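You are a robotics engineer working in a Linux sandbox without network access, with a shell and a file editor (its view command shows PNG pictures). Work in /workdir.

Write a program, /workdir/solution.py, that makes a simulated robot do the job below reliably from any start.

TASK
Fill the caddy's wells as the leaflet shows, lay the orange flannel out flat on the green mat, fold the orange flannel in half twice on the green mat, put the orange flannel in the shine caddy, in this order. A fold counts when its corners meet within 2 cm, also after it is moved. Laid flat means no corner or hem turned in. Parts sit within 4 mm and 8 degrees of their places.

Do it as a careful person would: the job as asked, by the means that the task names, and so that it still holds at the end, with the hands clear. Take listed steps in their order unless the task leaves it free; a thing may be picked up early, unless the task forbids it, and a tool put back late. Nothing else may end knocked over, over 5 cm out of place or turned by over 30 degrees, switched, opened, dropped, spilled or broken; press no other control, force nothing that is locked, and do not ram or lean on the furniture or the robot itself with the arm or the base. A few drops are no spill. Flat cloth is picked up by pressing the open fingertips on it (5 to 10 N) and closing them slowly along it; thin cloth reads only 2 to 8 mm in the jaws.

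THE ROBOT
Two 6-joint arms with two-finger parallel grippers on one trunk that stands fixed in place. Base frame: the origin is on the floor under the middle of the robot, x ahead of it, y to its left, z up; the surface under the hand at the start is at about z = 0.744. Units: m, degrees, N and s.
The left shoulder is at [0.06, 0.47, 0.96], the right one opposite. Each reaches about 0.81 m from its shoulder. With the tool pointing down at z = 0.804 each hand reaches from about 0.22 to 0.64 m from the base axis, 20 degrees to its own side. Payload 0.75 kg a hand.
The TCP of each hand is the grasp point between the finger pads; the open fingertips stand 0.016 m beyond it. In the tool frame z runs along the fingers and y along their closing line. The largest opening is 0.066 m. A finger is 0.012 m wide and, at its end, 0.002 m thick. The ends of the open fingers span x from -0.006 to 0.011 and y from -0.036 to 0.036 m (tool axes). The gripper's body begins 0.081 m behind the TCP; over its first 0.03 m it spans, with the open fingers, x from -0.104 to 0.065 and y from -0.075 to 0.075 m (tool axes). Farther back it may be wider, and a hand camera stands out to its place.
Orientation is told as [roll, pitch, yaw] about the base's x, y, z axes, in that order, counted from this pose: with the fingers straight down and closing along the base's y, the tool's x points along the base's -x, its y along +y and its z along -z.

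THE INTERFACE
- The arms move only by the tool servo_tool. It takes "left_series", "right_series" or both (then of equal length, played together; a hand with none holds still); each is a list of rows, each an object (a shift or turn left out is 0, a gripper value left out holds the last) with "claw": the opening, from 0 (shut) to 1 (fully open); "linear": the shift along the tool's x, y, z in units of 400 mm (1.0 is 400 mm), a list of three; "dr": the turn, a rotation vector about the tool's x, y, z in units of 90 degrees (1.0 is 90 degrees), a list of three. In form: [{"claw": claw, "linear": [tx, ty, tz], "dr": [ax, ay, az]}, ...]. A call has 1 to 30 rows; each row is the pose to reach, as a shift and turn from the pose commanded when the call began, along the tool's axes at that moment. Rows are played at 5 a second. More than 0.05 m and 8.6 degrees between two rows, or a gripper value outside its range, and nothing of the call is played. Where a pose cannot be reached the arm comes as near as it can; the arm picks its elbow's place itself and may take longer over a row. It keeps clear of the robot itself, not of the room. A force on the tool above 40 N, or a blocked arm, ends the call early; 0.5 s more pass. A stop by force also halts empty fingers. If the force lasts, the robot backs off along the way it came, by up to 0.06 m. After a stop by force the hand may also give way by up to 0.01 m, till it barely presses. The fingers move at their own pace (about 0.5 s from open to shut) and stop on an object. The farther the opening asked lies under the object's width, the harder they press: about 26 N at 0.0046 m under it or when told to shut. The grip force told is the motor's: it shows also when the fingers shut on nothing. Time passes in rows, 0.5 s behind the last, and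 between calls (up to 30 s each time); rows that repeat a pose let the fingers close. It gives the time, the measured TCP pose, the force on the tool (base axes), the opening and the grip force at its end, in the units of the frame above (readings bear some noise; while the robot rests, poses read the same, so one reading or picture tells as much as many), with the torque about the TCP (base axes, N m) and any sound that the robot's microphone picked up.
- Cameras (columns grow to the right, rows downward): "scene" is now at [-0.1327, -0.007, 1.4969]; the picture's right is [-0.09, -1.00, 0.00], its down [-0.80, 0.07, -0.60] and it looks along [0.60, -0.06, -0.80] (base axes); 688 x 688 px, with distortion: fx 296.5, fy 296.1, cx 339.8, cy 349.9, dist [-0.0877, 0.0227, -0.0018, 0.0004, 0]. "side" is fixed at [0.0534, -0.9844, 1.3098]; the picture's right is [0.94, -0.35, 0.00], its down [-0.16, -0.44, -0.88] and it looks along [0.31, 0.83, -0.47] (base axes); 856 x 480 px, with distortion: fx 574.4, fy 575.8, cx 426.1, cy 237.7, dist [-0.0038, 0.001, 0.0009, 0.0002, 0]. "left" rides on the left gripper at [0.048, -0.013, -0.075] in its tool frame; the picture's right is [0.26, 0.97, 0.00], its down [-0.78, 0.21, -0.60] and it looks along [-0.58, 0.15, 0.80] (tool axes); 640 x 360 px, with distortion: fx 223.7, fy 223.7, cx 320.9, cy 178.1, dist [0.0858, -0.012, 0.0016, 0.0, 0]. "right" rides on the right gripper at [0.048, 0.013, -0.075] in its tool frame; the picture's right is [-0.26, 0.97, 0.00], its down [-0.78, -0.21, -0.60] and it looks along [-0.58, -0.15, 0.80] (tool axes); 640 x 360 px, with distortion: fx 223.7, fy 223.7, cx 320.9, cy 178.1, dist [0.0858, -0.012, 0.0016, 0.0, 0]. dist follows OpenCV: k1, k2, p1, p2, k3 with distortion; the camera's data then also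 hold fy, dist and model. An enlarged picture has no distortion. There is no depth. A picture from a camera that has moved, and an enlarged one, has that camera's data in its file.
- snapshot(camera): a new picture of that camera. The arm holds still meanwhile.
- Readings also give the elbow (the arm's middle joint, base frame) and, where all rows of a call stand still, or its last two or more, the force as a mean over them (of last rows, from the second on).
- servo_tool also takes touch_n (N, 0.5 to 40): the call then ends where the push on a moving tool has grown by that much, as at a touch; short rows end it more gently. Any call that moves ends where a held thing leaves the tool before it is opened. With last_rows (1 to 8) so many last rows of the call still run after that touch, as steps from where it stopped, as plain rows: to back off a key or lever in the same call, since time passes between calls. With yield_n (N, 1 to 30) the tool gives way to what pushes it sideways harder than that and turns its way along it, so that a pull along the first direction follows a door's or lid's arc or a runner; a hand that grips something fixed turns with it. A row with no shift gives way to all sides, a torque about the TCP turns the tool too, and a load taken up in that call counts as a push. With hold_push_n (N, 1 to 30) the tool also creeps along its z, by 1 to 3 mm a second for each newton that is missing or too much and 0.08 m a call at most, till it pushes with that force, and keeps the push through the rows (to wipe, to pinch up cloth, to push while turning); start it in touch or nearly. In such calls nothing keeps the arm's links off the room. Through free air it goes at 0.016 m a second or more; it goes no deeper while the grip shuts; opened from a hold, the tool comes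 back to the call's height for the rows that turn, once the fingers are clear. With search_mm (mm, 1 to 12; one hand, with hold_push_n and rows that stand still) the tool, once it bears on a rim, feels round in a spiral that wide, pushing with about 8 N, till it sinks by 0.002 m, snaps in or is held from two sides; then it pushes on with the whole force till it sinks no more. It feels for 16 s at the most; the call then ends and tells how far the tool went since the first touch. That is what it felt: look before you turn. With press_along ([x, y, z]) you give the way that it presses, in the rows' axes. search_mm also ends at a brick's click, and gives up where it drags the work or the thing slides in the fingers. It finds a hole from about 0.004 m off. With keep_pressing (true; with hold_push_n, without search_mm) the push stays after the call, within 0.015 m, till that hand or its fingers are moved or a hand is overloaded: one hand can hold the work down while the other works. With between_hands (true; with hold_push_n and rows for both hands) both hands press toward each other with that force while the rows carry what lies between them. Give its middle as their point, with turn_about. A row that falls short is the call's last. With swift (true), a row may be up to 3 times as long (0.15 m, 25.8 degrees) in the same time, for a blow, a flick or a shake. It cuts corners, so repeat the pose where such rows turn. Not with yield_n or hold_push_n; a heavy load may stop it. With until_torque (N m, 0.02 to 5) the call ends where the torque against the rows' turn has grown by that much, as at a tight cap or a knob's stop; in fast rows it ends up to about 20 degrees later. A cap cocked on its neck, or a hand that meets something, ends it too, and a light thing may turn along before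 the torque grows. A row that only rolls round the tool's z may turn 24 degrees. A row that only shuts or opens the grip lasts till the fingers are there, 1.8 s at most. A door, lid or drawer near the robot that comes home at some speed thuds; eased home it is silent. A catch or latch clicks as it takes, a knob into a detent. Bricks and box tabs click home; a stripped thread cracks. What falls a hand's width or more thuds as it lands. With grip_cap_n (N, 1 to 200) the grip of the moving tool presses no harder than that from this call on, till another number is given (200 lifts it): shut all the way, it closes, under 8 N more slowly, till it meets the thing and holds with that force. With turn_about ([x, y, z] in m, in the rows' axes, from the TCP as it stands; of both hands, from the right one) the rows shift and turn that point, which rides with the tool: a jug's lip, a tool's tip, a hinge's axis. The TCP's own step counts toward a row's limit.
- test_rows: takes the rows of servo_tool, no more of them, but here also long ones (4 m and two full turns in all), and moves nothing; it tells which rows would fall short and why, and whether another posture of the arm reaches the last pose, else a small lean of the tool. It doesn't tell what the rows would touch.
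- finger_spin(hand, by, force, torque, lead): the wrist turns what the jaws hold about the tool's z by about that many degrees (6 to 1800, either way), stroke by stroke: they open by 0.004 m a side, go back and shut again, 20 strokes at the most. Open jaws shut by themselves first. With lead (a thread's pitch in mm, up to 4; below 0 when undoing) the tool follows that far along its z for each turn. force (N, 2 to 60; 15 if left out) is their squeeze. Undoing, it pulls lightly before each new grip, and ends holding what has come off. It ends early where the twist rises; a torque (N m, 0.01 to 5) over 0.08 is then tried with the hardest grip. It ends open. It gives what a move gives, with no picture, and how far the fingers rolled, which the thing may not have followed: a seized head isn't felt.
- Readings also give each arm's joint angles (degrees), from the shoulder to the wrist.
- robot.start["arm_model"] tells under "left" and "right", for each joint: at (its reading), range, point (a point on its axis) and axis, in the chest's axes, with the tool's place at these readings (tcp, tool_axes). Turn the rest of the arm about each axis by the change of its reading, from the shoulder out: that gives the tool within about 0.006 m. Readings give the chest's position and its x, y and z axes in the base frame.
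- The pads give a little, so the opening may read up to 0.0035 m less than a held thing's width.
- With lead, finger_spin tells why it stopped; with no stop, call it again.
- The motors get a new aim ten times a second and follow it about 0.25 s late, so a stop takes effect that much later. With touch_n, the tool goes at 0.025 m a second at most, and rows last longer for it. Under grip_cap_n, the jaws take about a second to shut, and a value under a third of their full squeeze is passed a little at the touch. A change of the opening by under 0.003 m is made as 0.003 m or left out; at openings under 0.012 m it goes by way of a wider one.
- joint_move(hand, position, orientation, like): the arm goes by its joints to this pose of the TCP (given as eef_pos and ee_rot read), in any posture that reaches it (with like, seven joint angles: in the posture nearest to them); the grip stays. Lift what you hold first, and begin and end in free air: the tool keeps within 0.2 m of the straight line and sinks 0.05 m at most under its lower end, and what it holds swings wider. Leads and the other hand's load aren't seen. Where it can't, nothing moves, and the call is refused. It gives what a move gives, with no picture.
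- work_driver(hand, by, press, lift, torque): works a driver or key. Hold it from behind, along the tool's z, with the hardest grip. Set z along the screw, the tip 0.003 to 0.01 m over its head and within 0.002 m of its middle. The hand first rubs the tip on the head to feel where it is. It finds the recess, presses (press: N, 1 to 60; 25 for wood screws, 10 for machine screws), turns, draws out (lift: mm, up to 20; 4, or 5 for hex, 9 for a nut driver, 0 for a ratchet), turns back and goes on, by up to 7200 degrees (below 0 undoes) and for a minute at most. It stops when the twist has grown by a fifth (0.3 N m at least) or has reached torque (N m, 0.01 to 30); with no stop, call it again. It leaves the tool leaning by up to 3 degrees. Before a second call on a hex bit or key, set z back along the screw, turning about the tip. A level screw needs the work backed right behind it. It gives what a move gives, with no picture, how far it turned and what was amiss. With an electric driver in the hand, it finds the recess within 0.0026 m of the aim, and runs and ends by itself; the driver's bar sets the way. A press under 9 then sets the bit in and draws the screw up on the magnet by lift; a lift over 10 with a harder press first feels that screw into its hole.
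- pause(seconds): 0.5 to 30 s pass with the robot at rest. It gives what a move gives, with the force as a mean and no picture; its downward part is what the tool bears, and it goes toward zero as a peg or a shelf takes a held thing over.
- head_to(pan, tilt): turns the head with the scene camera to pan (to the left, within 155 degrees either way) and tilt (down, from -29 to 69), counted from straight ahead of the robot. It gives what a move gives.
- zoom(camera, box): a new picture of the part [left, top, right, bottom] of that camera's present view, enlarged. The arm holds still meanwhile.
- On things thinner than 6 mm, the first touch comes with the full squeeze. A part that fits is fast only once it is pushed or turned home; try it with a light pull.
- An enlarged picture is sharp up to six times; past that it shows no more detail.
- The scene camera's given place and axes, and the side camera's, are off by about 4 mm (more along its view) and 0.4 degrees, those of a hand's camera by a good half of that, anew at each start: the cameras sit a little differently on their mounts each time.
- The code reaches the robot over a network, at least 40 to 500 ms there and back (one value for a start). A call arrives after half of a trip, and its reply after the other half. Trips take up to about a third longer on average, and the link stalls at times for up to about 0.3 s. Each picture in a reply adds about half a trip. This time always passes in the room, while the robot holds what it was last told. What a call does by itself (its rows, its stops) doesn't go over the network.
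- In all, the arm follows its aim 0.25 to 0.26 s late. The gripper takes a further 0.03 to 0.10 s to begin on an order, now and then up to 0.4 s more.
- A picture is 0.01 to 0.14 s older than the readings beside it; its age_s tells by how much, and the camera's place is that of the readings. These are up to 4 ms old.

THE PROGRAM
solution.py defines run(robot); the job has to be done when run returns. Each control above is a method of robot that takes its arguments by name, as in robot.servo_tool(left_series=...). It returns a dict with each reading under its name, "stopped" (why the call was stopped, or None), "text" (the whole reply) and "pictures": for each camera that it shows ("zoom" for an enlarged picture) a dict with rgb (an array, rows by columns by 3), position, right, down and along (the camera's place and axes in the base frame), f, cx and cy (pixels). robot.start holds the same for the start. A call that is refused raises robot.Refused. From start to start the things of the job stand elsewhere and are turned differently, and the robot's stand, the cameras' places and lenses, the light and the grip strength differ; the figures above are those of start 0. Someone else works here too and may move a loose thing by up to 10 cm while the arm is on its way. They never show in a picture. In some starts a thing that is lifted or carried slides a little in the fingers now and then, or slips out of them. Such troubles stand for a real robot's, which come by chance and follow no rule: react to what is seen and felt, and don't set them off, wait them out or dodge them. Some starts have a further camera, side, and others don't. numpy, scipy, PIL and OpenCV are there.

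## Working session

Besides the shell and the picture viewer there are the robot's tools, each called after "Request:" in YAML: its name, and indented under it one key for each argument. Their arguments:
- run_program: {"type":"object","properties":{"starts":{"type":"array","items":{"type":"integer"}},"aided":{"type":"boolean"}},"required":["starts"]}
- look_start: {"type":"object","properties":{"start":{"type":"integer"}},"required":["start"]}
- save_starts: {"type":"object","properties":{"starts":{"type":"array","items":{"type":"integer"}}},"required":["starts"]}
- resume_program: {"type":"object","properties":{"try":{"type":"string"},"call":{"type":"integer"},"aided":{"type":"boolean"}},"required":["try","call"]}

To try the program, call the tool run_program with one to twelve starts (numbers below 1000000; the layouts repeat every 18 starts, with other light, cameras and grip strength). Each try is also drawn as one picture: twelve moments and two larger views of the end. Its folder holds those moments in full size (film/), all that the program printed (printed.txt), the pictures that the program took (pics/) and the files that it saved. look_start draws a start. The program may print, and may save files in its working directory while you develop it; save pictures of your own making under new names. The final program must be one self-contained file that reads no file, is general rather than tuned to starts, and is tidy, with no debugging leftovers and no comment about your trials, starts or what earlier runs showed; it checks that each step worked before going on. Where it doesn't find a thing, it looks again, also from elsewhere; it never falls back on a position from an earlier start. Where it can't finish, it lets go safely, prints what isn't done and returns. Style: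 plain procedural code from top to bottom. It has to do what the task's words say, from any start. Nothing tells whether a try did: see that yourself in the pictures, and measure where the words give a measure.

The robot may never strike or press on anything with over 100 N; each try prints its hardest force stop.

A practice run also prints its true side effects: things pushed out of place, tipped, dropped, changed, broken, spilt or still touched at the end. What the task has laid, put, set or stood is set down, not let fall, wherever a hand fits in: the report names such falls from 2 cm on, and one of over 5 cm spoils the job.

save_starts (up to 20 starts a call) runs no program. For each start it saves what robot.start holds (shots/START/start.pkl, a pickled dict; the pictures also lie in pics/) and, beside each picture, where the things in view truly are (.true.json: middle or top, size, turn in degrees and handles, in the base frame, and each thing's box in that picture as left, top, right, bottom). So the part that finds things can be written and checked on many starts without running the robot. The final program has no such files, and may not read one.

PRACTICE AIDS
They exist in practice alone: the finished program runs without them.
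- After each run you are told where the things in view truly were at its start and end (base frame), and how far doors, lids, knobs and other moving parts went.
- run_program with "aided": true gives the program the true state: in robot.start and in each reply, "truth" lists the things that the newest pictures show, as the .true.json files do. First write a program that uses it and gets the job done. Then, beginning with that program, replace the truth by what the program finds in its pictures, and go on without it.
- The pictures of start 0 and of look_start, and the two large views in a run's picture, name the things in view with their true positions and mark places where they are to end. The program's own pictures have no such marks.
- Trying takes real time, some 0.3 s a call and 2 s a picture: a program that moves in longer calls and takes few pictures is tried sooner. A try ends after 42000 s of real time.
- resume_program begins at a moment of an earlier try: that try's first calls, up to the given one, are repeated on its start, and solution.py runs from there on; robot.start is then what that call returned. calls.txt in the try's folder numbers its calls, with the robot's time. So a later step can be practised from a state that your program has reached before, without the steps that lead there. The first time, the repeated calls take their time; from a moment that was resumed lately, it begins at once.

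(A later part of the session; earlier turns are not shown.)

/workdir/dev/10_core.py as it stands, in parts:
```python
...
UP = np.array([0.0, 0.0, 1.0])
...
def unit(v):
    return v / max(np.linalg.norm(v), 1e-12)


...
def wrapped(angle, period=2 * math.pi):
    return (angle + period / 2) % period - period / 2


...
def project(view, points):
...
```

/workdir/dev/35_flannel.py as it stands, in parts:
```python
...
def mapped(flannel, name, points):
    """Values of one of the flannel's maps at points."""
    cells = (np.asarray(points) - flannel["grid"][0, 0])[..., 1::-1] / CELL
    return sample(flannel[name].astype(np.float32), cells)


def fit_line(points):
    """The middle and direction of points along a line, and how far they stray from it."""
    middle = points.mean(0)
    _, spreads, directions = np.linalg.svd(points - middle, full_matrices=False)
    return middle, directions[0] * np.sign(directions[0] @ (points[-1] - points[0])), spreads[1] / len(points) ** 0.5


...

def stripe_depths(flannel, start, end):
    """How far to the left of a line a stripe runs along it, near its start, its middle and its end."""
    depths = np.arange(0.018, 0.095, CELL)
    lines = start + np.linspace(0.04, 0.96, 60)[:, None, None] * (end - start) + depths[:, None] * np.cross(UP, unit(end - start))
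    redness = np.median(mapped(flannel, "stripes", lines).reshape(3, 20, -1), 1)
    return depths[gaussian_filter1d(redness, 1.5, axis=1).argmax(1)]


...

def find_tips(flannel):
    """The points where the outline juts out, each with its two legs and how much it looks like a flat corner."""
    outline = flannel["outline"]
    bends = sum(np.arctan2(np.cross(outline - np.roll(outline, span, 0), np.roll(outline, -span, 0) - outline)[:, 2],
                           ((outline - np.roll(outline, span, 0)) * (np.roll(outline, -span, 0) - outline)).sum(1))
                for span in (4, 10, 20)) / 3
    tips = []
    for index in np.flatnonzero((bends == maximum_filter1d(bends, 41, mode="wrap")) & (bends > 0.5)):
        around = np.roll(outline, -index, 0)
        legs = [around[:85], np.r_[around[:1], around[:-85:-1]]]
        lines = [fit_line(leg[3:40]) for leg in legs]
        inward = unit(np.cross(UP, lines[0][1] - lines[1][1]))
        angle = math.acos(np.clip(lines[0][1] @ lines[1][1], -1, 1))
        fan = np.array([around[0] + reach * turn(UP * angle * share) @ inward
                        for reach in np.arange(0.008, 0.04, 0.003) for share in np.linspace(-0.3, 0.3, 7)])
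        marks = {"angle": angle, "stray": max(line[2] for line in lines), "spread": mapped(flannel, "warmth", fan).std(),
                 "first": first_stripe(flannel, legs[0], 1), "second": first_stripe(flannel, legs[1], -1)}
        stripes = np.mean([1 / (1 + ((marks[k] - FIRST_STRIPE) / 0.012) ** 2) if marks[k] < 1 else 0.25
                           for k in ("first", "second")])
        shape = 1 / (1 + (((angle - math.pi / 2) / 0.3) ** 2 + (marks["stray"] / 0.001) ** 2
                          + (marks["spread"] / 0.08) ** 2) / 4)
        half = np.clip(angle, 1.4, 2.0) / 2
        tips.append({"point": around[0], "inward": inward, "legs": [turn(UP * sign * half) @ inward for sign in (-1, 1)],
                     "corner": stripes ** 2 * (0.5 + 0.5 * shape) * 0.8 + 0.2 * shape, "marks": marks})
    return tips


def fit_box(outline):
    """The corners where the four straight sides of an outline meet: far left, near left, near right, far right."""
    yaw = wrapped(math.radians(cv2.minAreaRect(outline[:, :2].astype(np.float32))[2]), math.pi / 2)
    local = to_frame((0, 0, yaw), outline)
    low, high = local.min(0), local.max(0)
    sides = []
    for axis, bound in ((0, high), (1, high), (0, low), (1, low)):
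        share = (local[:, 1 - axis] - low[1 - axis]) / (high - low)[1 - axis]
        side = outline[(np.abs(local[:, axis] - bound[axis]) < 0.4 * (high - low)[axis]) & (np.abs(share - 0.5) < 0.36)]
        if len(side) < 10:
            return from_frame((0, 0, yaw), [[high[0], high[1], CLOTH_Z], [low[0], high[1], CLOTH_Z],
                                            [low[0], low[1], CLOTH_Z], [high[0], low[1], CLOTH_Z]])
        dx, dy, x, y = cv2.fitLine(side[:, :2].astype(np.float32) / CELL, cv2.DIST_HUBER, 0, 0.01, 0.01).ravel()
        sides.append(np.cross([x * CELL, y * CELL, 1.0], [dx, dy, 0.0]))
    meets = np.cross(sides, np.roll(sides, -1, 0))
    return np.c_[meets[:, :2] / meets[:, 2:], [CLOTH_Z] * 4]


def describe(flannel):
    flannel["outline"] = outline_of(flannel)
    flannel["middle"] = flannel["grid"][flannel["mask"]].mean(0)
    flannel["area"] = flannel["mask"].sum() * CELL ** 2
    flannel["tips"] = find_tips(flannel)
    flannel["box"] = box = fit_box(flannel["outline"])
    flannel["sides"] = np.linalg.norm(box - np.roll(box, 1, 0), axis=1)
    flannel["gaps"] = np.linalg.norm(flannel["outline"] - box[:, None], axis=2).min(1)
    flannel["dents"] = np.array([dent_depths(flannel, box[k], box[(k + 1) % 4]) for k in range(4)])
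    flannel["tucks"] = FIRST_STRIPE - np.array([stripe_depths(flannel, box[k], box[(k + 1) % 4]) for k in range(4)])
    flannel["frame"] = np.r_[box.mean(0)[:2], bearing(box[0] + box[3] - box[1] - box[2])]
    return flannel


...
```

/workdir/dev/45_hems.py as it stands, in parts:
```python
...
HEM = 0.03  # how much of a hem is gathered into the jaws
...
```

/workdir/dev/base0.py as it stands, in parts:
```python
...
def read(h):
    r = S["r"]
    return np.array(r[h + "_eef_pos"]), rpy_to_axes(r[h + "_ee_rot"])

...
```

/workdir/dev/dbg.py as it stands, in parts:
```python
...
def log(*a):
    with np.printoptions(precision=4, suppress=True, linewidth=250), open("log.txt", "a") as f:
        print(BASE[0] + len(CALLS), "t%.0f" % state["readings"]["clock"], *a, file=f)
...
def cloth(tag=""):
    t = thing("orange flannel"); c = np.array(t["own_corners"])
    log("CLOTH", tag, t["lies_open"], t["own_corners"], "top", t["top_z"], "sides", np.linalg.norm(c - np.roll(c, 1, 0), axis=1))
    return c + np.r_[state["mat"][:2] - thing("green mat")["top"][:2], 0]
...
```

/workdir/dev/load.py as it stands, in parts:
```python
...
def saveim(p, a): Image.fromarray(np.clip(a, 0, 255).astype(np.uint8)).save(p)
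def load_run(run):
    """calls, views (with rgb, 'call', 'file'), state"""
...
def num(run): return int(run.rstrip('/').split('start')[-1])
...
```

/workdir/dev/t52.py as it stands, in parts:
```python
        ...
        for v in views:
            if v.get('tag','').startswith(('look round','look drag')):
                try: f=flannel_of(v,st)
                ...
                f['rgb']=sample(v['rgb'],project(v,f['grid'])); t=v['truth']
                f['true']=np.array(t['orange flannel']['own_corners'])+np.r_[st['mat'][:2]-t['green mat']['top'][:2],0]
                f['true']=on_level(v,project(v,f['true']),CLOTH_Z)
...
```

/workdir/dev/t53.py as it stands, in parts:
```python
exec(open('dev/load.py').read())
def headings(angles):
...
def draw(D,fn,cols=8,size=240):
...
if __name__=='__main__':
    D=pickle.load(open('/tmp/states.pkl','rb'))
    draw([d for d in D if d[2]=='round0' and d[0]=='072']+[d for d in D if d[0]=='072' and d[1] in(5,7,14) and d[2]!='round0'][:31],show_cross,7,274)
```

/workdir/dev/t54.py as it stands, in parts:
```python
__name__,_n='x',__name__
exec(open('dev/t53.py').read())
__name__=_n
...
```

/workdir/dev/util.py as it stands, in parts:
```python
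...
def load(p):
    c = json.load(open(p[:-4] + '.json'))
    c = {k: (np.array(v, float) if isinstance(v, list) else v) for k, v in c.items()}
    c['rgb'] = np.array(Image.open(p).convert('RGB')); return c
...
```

View /workdir/pics/m.png

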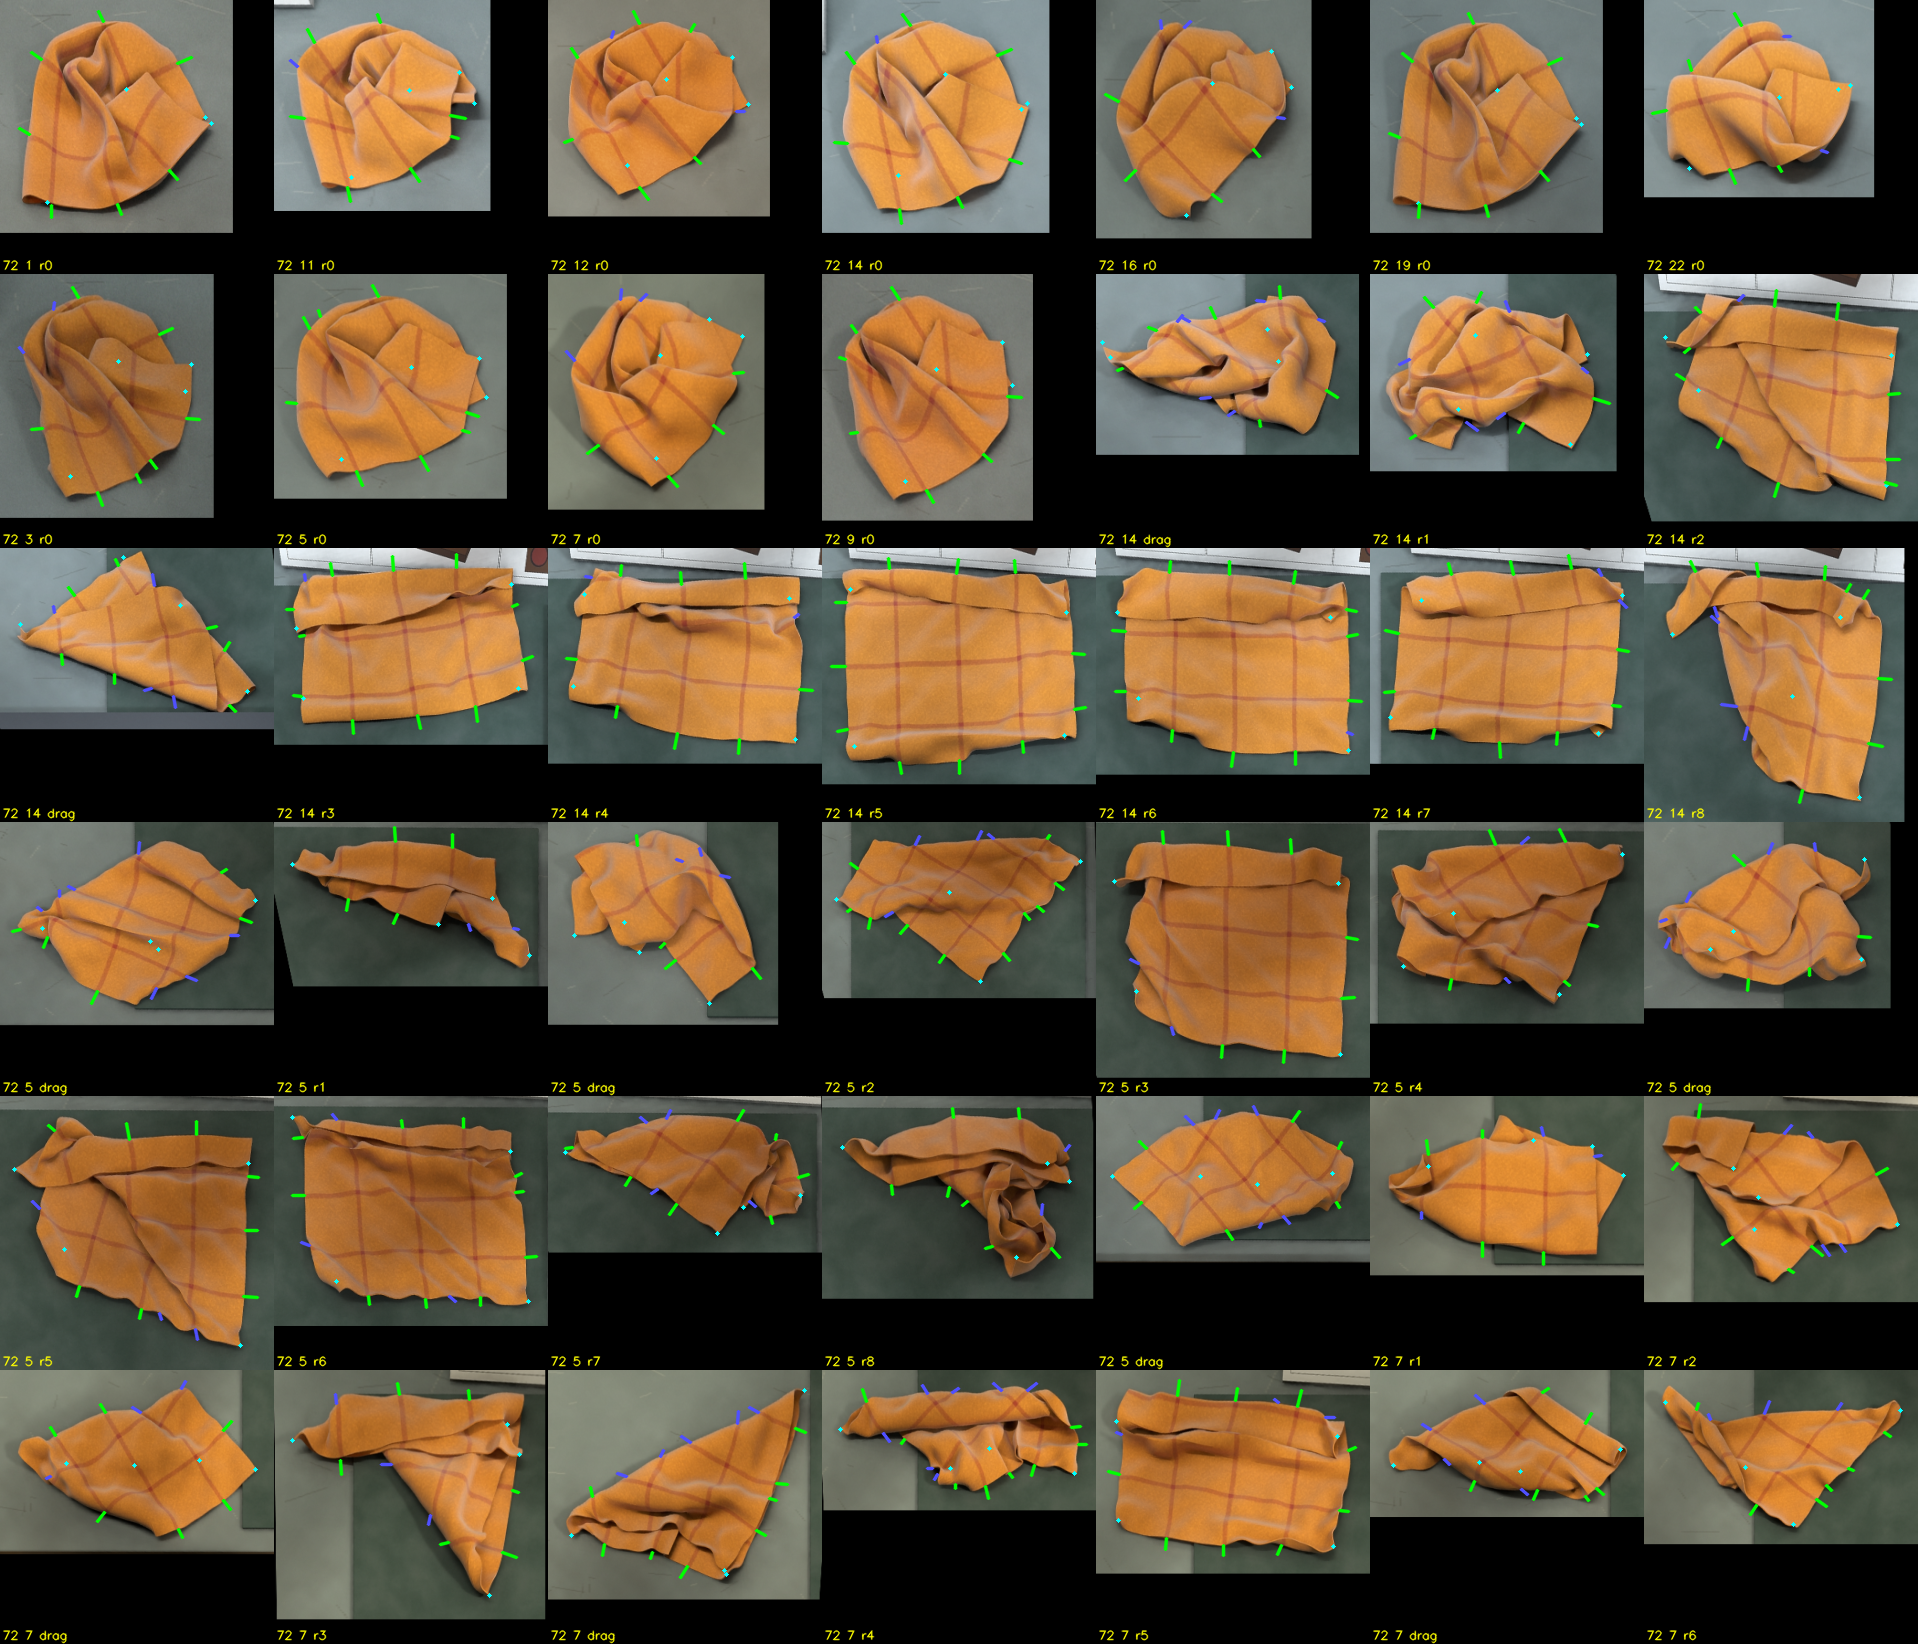

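```bash
cd /workdir && cat > dev/t55.py <<'E'
exec(open('dev/load.py').read())
# near corners of nearly flat states, enlarged
ims=[]
for run in sys.argv[1:]:
    calls,views,st=load_run(run)
    for v in views:
        t=v.get('truth',{}).get('orange flannel')
        if v.get('tag','').startswith(('look round','look first')) and t and t['lies_open']>0.9:
            c=np.array(t['own_corners'])+np.r_[st['mat'][:2]-v['truth']['green mat']['top'][:2],0]
            mid=c.mean(0); near=sorted(sorted(c,key=lambda p:p[0])[:2],key=lambda p:-p[1]); pair=[]
            for p in near:
                px=project(v,p+0.015*unit(mid-p)); im=cv2.getRectSubPix(v['rgb'],(130,130),tuple(map(float,px))); im=cv2.resize(im,(158,158),interpolation=cv2.INTER_CUBIC)
                cv2.putText(im,'z%d'%round(1000*p[2]-745),(2,154),0,.4,(0,255,255),1,cv2.LINE_AA); pair.append(im)
            im=np.hstack(pair+[np.zeros((158,4,3),np.uint8)]); cv2.putText(im,'%d %s %.2f'%(num(run),v['tag'][5:],t['lies_open']),(2,12),0,.45,(255,255,0),1,cv2.LINE_AA); ims.append(im)
while len(ims)%6: ims.append(ims[0]*0)
saveim('pics/m.png',np.vstack([np.hstack(ims[i:i+6]) for i in range(0,len(ims),6)]))
E
python3 dev/t55.py runs/072_start{1,3,9,16,19,22}
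```

```text
(no output)
```

View /workdir/pics/m.png

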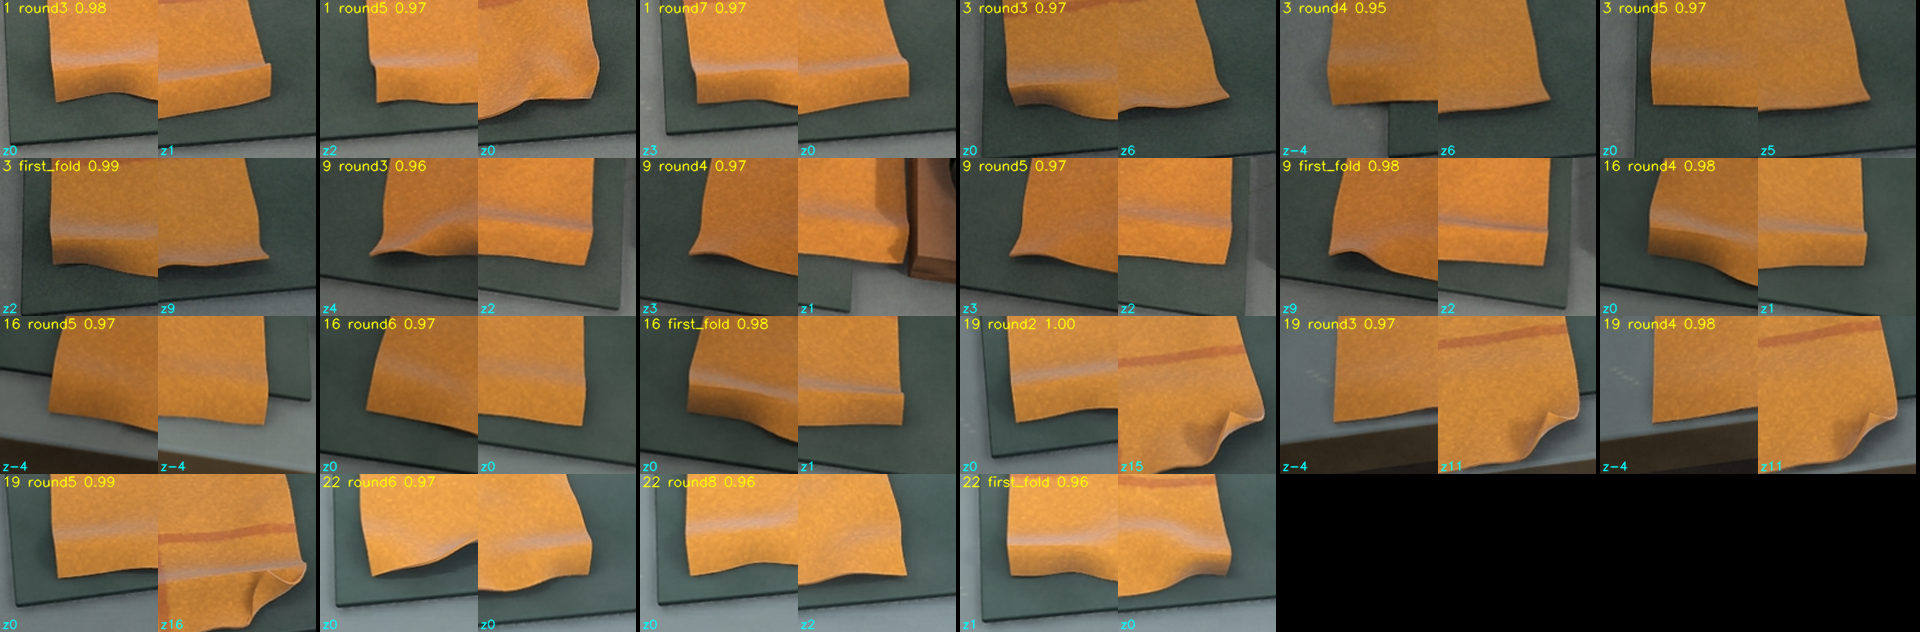

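```bash
cd /workdir && cat > dev/t56.py <<'E'
import re,glob,sys,numpy as np,ast
for run in sys.argv[1:]:
    L=open(run+'/log.txt').read().split('\n'); last=None; out=[]
    for i,l in enumerate(L):
        if ' HEM ' in l: last=l
        if 'CLOTH hang' in l and last:
            c=np.array(ast.literal_eval(re.search(r'\[\[.*?\]\]',l)[0])); c=c[np.argsort(c[:,2])]
            out.append('%s z%s dx%s'%(last.split()[3],np.round((c[:,2]-.745)*1000).astype(int),np.round((c[:2,0]-c[2:,0].mean())*1000).astype(int))); last=None
    print(run[9:],' | '.join(out))
E
python3 dev/t56.py runs/072_start{1,3,9,16,19,22}; grep -h -A12 "HEM -1" runs/072_start3/log.txt | head -30 | cut -c1-220; sed -n 1,60p dev/20_survey.py
```

```text
start1 -1 z[ 21  26 258 259] dx[28 24] | -1 z[  0  37 248 264] dx[30 56] | -1 z[ 17  30 253 265] dx[18 28]
start3 -1 z[ -4  28 257 262] dx[12 36] | 1 z[ 10  19 255 258] dx[-26  11] | -1 z[ 10  10 257 275] dx[ 6 -9]
start9 -1 z[ 11  17 257 264] dx[13 27] | 1 z[ 11  12 250 256] dx[-17 -13] | -1 z[ 10  13 258 279] dx[4 1]
start16 -1 z[ 10  12 248 251] dx[10 21] | 1 z[ 15  16 257 258] dx[ 6 16] | -1 z[  8  13 255 255] dx[ 3 -9]
start19 -1 z[  8  33 256 261] dx[ 8 22] | 1 z[  7  21 254 257] dx[19 -4] | 1 z[  8  22 257 261] dx[13 -4] | -1 z[ 28  37 260 271] dx[ 8 -4]
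start22 -1 z[ 12  23 259 268] dx[30 41] | -1 z[ 16  36 250 282] dx[13 43] | -1 z[ 14  18 259 260] dx[5 1]
389 t583 HEM -1 0.243 ['0.0028', '0.0027']
392 t589 CLOTH hang 0.11 [[0.652, 0.104, 0.773], [0.628, -0.152, 0.741], [0.615, -0.189, 1.007], [0.617, 0.072, 1.002]] top 1.024 sides [0.2339 0.2591 0.2689 0.2611]
401 t605 CLOTH look round3 A 1.033 S [275. 273. 273. 278.] G [ 1. 17.  2.  4.] N 17 F 4 0.97 [[0.543, 0.105, 0.747], [0.557, -0.169, 0.748], [0.288, -0.189, 0.751], [0.288, 0.081, 0.745]] top 0.758 sides [0.2561 0.2744 0
401 t605 MARK look round3
401 t605 SMOOTH 1 0.017 0.004 (array([ 0.5609, -0.0288,  0.745 ]), 1.649133715447096, np.float64(0.2418065156608935)) [ 0.4181 -0.0152  0.0015]
409 t617    push left [0.5403 0.0902 0.7482] miss [-1.  -0.7 -0.2] lean 16 Fz 11.9 w 0.0401 0.4
409 t617    push right [ 0.5611 -0.1499  0.7479] miss [ 0.6  0.4 -0.3] lean 14 Fz 11.5 w 0.0399 0.0
411 t622    shut left [0.5218 0.0901 0.7482] miss [ 1.3  0.7 -0.1] lean 16 Fz 1.8 w 0.0024 27.7
411 t622    shut right [ 0.5395 -0.1509  0.7481] miss [-0.1  1.1 -0.1] lean 14 Fz 2.3 w 0.0037 7.5
413 t624    up left [0.523  0.0866 0.7688] miss [ 2.5 -2.6  0.4] lean 16 Fz -4.3 w 0.0024 28.0
413 t624    up right [ 0.5394 -0.1481  0.7683] miss [-0.1  3.7  0.1] lean 14 Fz -5.2 w 0.001 28.3
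420 t631    push right [ 0.5619 -0.1495  0.7483] miss [1.2 0.8 0.1] lean 14 Fz 12.2 w 0.0399 0.0
422 t635    shut right [ 0.5412 -0.1568  0.7478] miss [ 1.4 -4.6 -0.4] lean 14 Fz 3.5 w 0.0024 6.3
--
462 t703 HEM -1 0.244 ['0.0027', '0.0021']
465 t709 CLOTH hang 0.12 [[0.227, 0.059, 0.755], [0.212, -0.206, 0.755], [0.224, -0.204, 1.02], [0.218, 0.056, 1.002]] top 1.02 sides [0.2472 0.2654 0.2653 0.2607]
467 t712 FREE [-0.0057  0.1343 -0.0122 -0.1347] gap 0.011 [0.064 0.066 0.068]
470 t716 CLOTH hang 0.11 [[0.207, 0.061, 0.747], [0.208, -0.207, 0.751], [0.222, -0.206, 1.015], [0.217, 0.059, 0.994]] top 1.015 sides [0.2472 0.268  0.2644 0.2659]
472 t719 FREE [-0.0062  0.1361 -0.0107 -0.1332] gap 0.011 [0.065 0.066 0.068]
475 t724 CLOTH hang 0.11 [[0.219, 0.06, 0.759], [0.225, -0.208, 0.762], [0.223, -0.206, 1.027], [0.219, 0.058, 1.006]] top 1.027 sides [0.247  0.2681 0.265  0.2649]
477 t727 FREE [-0.009   0.1341 -0.0137 -0.1355] gap 0.011 [0.065 0.066 0.068]
480 t732 CLOTH hang 0.11 [[0.201, 0.06, 0.741], [0.207, -0.207, 0.743], [0.223, -0.206, 1.007], [0.219, 0.059, 0.987]] top 1.007 sides [0.2467 0.2671 0.2645 0.2658]
482 t734 FREE [-0.0058  0.1377 -0.0144 -0.1315] gap 0.010 [0.065 0.066 0.068]
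485 t739 CLOTH hang 0.1 [[0.621, 0.095, 0.762], [0.608, -0.171, 0.753], [0.609, -0.185, 1.017], [0.611, 0.083, 0.999]] top 1.018 sides [0.2375 0.2665 0.2644 0.2686]
494 t755 CLOTH look first_fold A 1.039 S [278. 273. 276. 277.] G [ 4. 16.  6.  8.] N 16 F 8 0.99 [[0.542, 0.085, 0.745], [0.541, -0.186, 0.745], [0.274, -0.191, 0.754], [0.285, 0.082, 0.747]] top 0.76 sides [0.257  0.271
494 t755 MARK look first_fold
494 t755 PAIRS [257. 267. 271. 273. 371. 385.]

# ---------------------------------------------------------------- the mat and the caddy

BENCH_Z, MAT_Z, TRAY_Z, DECK_Z, WALL_Z = 0.740, 0.744, 0.746, 0.759, 0.770
MAT_HALF = 0.18
CADDY_HALF = np.array([0.1475, 0.125])
DECK_BACK = -0.06  # where the deck with the wells meets the tray, along the caddy
WELLS = np.array([[-0.1025, 0.083], [-0.1025, 0.020], [-0.1025, -0.037], [-0.1025, -0.095]])
WELL_RADII = np.array([0.029, 0.015, 0.023, 0.0175])
BENCH_LOW, BENCH_HIGH = (0.17, -0.75), (0.85, 0.80)  # the part of the bench that is searched


def log_colours(view, blur=0.8):
    return np.log(cv2.GaussianBlur(view["rgb"].astype(np.float32), (0, 0), blur) + 6)


def patches(mask, smallest):
    """The connected parts of a mask, largest first."""
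    count, labels, stats, _ = cv2.connectedComponentsWithStats(mask.astype(np.uint8), connectivity=4)
    order = sorted(range(1, count), key=lambda k: -stats[k, cv2.CC_STAT_AREA])
    return [labels == k for k in order if stats[k, cv2.CC_STAT_AREA] >= smallest]


def opened(mask, size):
    kernel = cv2.getStructuringElement(cv2.MORPH_ELLIPSE, (size, size))
    return cv2.morphologyEx(mask.astype(np.uint8), cv2.MORPH_OPEN, kernel) > 0


def filled(mask):
    outlines, _ = cv2.findContours(mask.astype(np.uint8), cv2.RETR_EXTERNAL, cv2.CHAIN_APPROX_SIMPLE)
    return cv2.drawContours(np.zeros(mask.shape, np.uint8), outlines, -1, 1, cv2.FILLED) > 0


def bench_colour(colours):
    """The most common pale, nearly grey colour among these."""
    colours = colours.reshape(-1, 3)
    grey = colours[(np.ptp(colours, axis=1) < 0.3) & (colours.mean(1) > np.median(colours.mean(1)) - 0.1)]
    return np.median(grey, axis=0)


def bench_seen(view):
    """The colour of the grey bench in a wide view."""
    pixels = project(view, level_grid((PLATFORM_X + 0.06, BENCH_LOW[1]), BENCH_HIGH, 0.005, BENCH_Z).reshape(-1, 3))
    return bench_colour(sample(log_colours(view), pixels[sample(free_of_fingers(view), pixels) > 0.99]))


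def spot_mat(view):
    """The rough frame of the mat: a dark green square of the right size, whose near edge may be hidden."""
    cell = 0.003
    grid = level_grid(BENCH_LOW, BENCH_HIGH, cell, MAT_Z)
    colours = sample(log_colours(view), project(view, grid))
    tint = colours - bench_colour(colours)
    green = tint[..., 1] - (tint[..., 0] + tint[..., 2]) / 2
    for patch in patches(opened((tint.mean(-1) < -0.25) & (green > 0.045), 5), 0.05 / cell ** 2):
        points = grid[patch]
        yaw = wrapped(math.radians(cv2.minAreaRect(points[:, :2].astype(np.float32))[2]), math.pi / 2)
        low, high = np.percentile(to_frame((0, 0, yaw), points), [0.5, 99.5], axis=0)
        if abs(high[1] - low[1] - 2 * MAT_HALF) < 0.04:
            middle = from_frame((0, 0, yaw), [high[0] - MAT_HALF, (low[1] + high[1]) / 2, 0])
            return np.array([middle[0], middle[1], yaw])
```

```bash
cd /workdir && cp dev/50_flatten.py dev/old_flatten4.py && cp dev/45_hems.py dev/old_hems.py && cp dev/35_flannel.py dev/old_flannel.py && python3 - <<'E'
p='dev/35_flannel.py'; s=open(p).read()
a=s.index('def fit_line(points):'); b=s.index('def stripe_depths(')
s=s[:a]+s[b:]
a=s.index('def find_tips(flannel):'); b=s.index('def fit_box(')
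s=s[:a]+'''def courses(outline, blur):
    """The bearing of the outline at each of its points, smoothed over so many of them."""
    tangents = gaussian_filter1d(outline, blur, axis=0, order=1, mode="wrap")
    return np.arctan2(tangents[:, 1], tangents[:, 0])


def stripe_contrast(flannel, starts, bearings, reaches):
    """How clearly a stripe runs along each ray from starts, up to 1."""
    ways = np.stack([np.cos(bearings), np.sin(bearings), 0 * bearings], -1)[..., None, None, :]
    points = starts[..., None, None, :] + reaches[:, None, None] * ways + np.c_[[-0.007, 0.0, 0.007]] * np.cross(UP, ways)
    redness = np.where(mapped(flannel, "mask", points) > 0.99, mapped(flannel, "stripes", points), np.nan)
    return np.nan_to_num(np.clip(redness[..., 1] - redness[..., ::2].max(-1), -0.05, 0.2)).mean(-1) / 0.2


def hem_signs(flannel):
    """For each point of the outline: how clearly a stripe meets it squarely, and how much it looks like a thin edge."""
    outline, course = flannel["outline"], courses(flannel["outline"], 12)
    slants = np.radians(np.arange(-60, 61, 7.5))
    contrast = stripe_contrast(flannel, outline[:, None], course[:, None] + math.pi / 2 + slants, np.arange(0.004, 0.032, 0.002))
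    best = contrast.max(1)
    crossing = (best == maximum_filter1d(best, 31, mode="wrap")) * np.clip(3 * best - 0.5, 0, 1) * np.exp(
        -(slants[contrast.argmax(1)] / 0.6) ** 4)
    inward = np.stack([-np.sin(course), np.cos(course), 0 * course], -1)
    beside = stripe_contrast(flannel, outline[:, None] + np.c_[np.arange(0.052, 0.071, 0.002)] * inward[:, None],
                             np.repeat(course[:, None], 10, 1), np.arange(-0.012, 0.013, 0.003)).max(1)
    return crossing, np.clip(2 * beside, 0, 1), mapped(flannel, "warmth", outline + 0.003 * inward) - np.percentile(flannel["warmth"][flannel["mask"]], 60)


def find_hems(flannel):
    """Stretches of the outline, each from its left end to its right one, the likeliest hems first.

    Three stripes cross a hem squarely, and a fourth runs beside it."""
    outline, fine = flannel["outline"], courses(flannel["outline"], 4)
    bends = np.abs(wrapped(np.roll(fine, -10) - np.roll(fine, 10)))
    kinks = (bends > 0.85) & (bends == maximum_filter1d(bends, 15, mode="wrap"))
    crossing, beside, rim = hem_signs(flannel)
    hems = []
    for middle in {*np.flatnonzero(crossing > 0.1), *range(0, len(outline), 40)}:
        halves, stripes = [], 0.6 * crossing[middle]
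        for way in (-1, 1):
            half = (middle + way * np.arange(170)) % len(outline)
            stripe = 55 + np.argmax(crossing[half[55:100]])
            crossed = crossing[half[stripe]] * (np.abs(wrapped(fine[half[:stripe - 8]] - fine[middle])).max() < 1.2)
            first, last = (stripe + 10, stripe + 60) if crossed > 0.1 else (0, 135)
            halves.append(half[:first + np.argmax(np.r_[kinks[half[first:last]], True]) + 1])
            stripes += crossed
        run = np.r_[halves[0][:0:-1], halves[1]]
        chord = outline[run[-1]] - outline[run[0]]
        if np.linalg.norm(chord) > 0.13:
            score = (0.3 + stripes) * (1 + beside[run].mean()) * np.linalg.norm(chord) * (1.5 - unit(chord)[1])
            hems.append({"points": outline[run], "score": score, "stripes": stripes, "beside": beside[run].mean(), "rim": np.median(rim[run])})
    return sorted(hems, key=lambda hem: -hem["score"])


'''+s[b:]
s=s.replace('    flannel["tips"] = find_tips(flannel)\n','')
open(p,'w').write(s)
E
cat > dev/t57.py <<'E'
__name__,_n='x',__name__
exec(open('dev/t53.py').read())
def show_hems(f,im,px):
    H=find_hems(f); shown=[]
    for h in H:
        m=h['points'][len(h['points'])//2]
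        if all(np.linalg.norm(s['points']-m,axis=1).min()>.003 for s in shown) and len(shown)<2: shown.append(h)
    for h,c in list(zip(shown,((0,255,0),(90,90,255))))[::-1]:
        cv2.polylines(im,[np.array([px(p) for p in h['points']])],False,c,2,cv2.LINE_AA)
    for k,h in enumerate(shown): cv2.putText(im,'%.2f s%.1f b%.2f r%.2f'%(h['score'],h['stripes'],h['beside'],h['rim']),(2,im.shape[0]-33+14*k),0,.4,((0,255,0),(130,130,255))[k],1,cv2.LINE_AA)
D=pickle.load(open('/tmp/states.pkl','rb'))
if sys.argv[1]=='a': draw([d for d in D if d[2]=='round0' and d[0]=='072']+[d for d in D if d[0]=='072' and d[1] in(5,7,14) and d[2]!='round0'][:31],show_hems,7,274)
else: draw([d for d in D if d[0]=='072' and d[1] in(11,12,3,9,16) and d[2]!='round0'][:42],show_hems,7,274)
E
time python3 dev/t57.py a
```

```text
Traceback (most recent call last):
  File "/workdir/dev/t57.py", line 12, in <module>
    if sys.argv[1]=='a': draw([d for d in D if d[2]=='round0' and d[0]=='072']+[d for d in D if d[0]=='072' and d[1] in(5,7,14) and d[2]!='round0'][:31],show_hems,7,274)
                         ~~~~^^^^^^^^^^^^^^^^^^^^^^^^^^^^^^^^^^^^^^^^^^^^^^^^^^^^^^^^^^^^^^^^^^^^^^^^^^^^^^^^^^^^^^^^^^^^^^^^^^^^^^^^^^^^^^^^^^^^^^^^^^^^^^^^^^^^^^^^^^^^
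  File "<string>", line 30, in draw
  File "/workdir/dev/t57.py", line 4, in show_hems
    H=find_hems(f); shown=[]
  File "/workdir/dev/35_flannel.py", line 98, in find_hems
    crossing, beside, rim = hem_signs(flannel)
                            ~~~~~~~~~^^^^^^^^^
  File "/workdir/dev/35_flannel.py", line 81, in hem_signs
    contrast = stripe_contrast(flannel, outline[:, None], course[:, None] + math.pi / 2 + slants, np.arange(0.004, 0.032, 0.002))
  File "<string>", line 7, in stripe_contrast
ValueError: operands could not be broadcast together with shapes (667,1,1,1,3) (667,14,1,17) 

real	0m1.046s
user	0m0.697s
sys	0m0.405s
```

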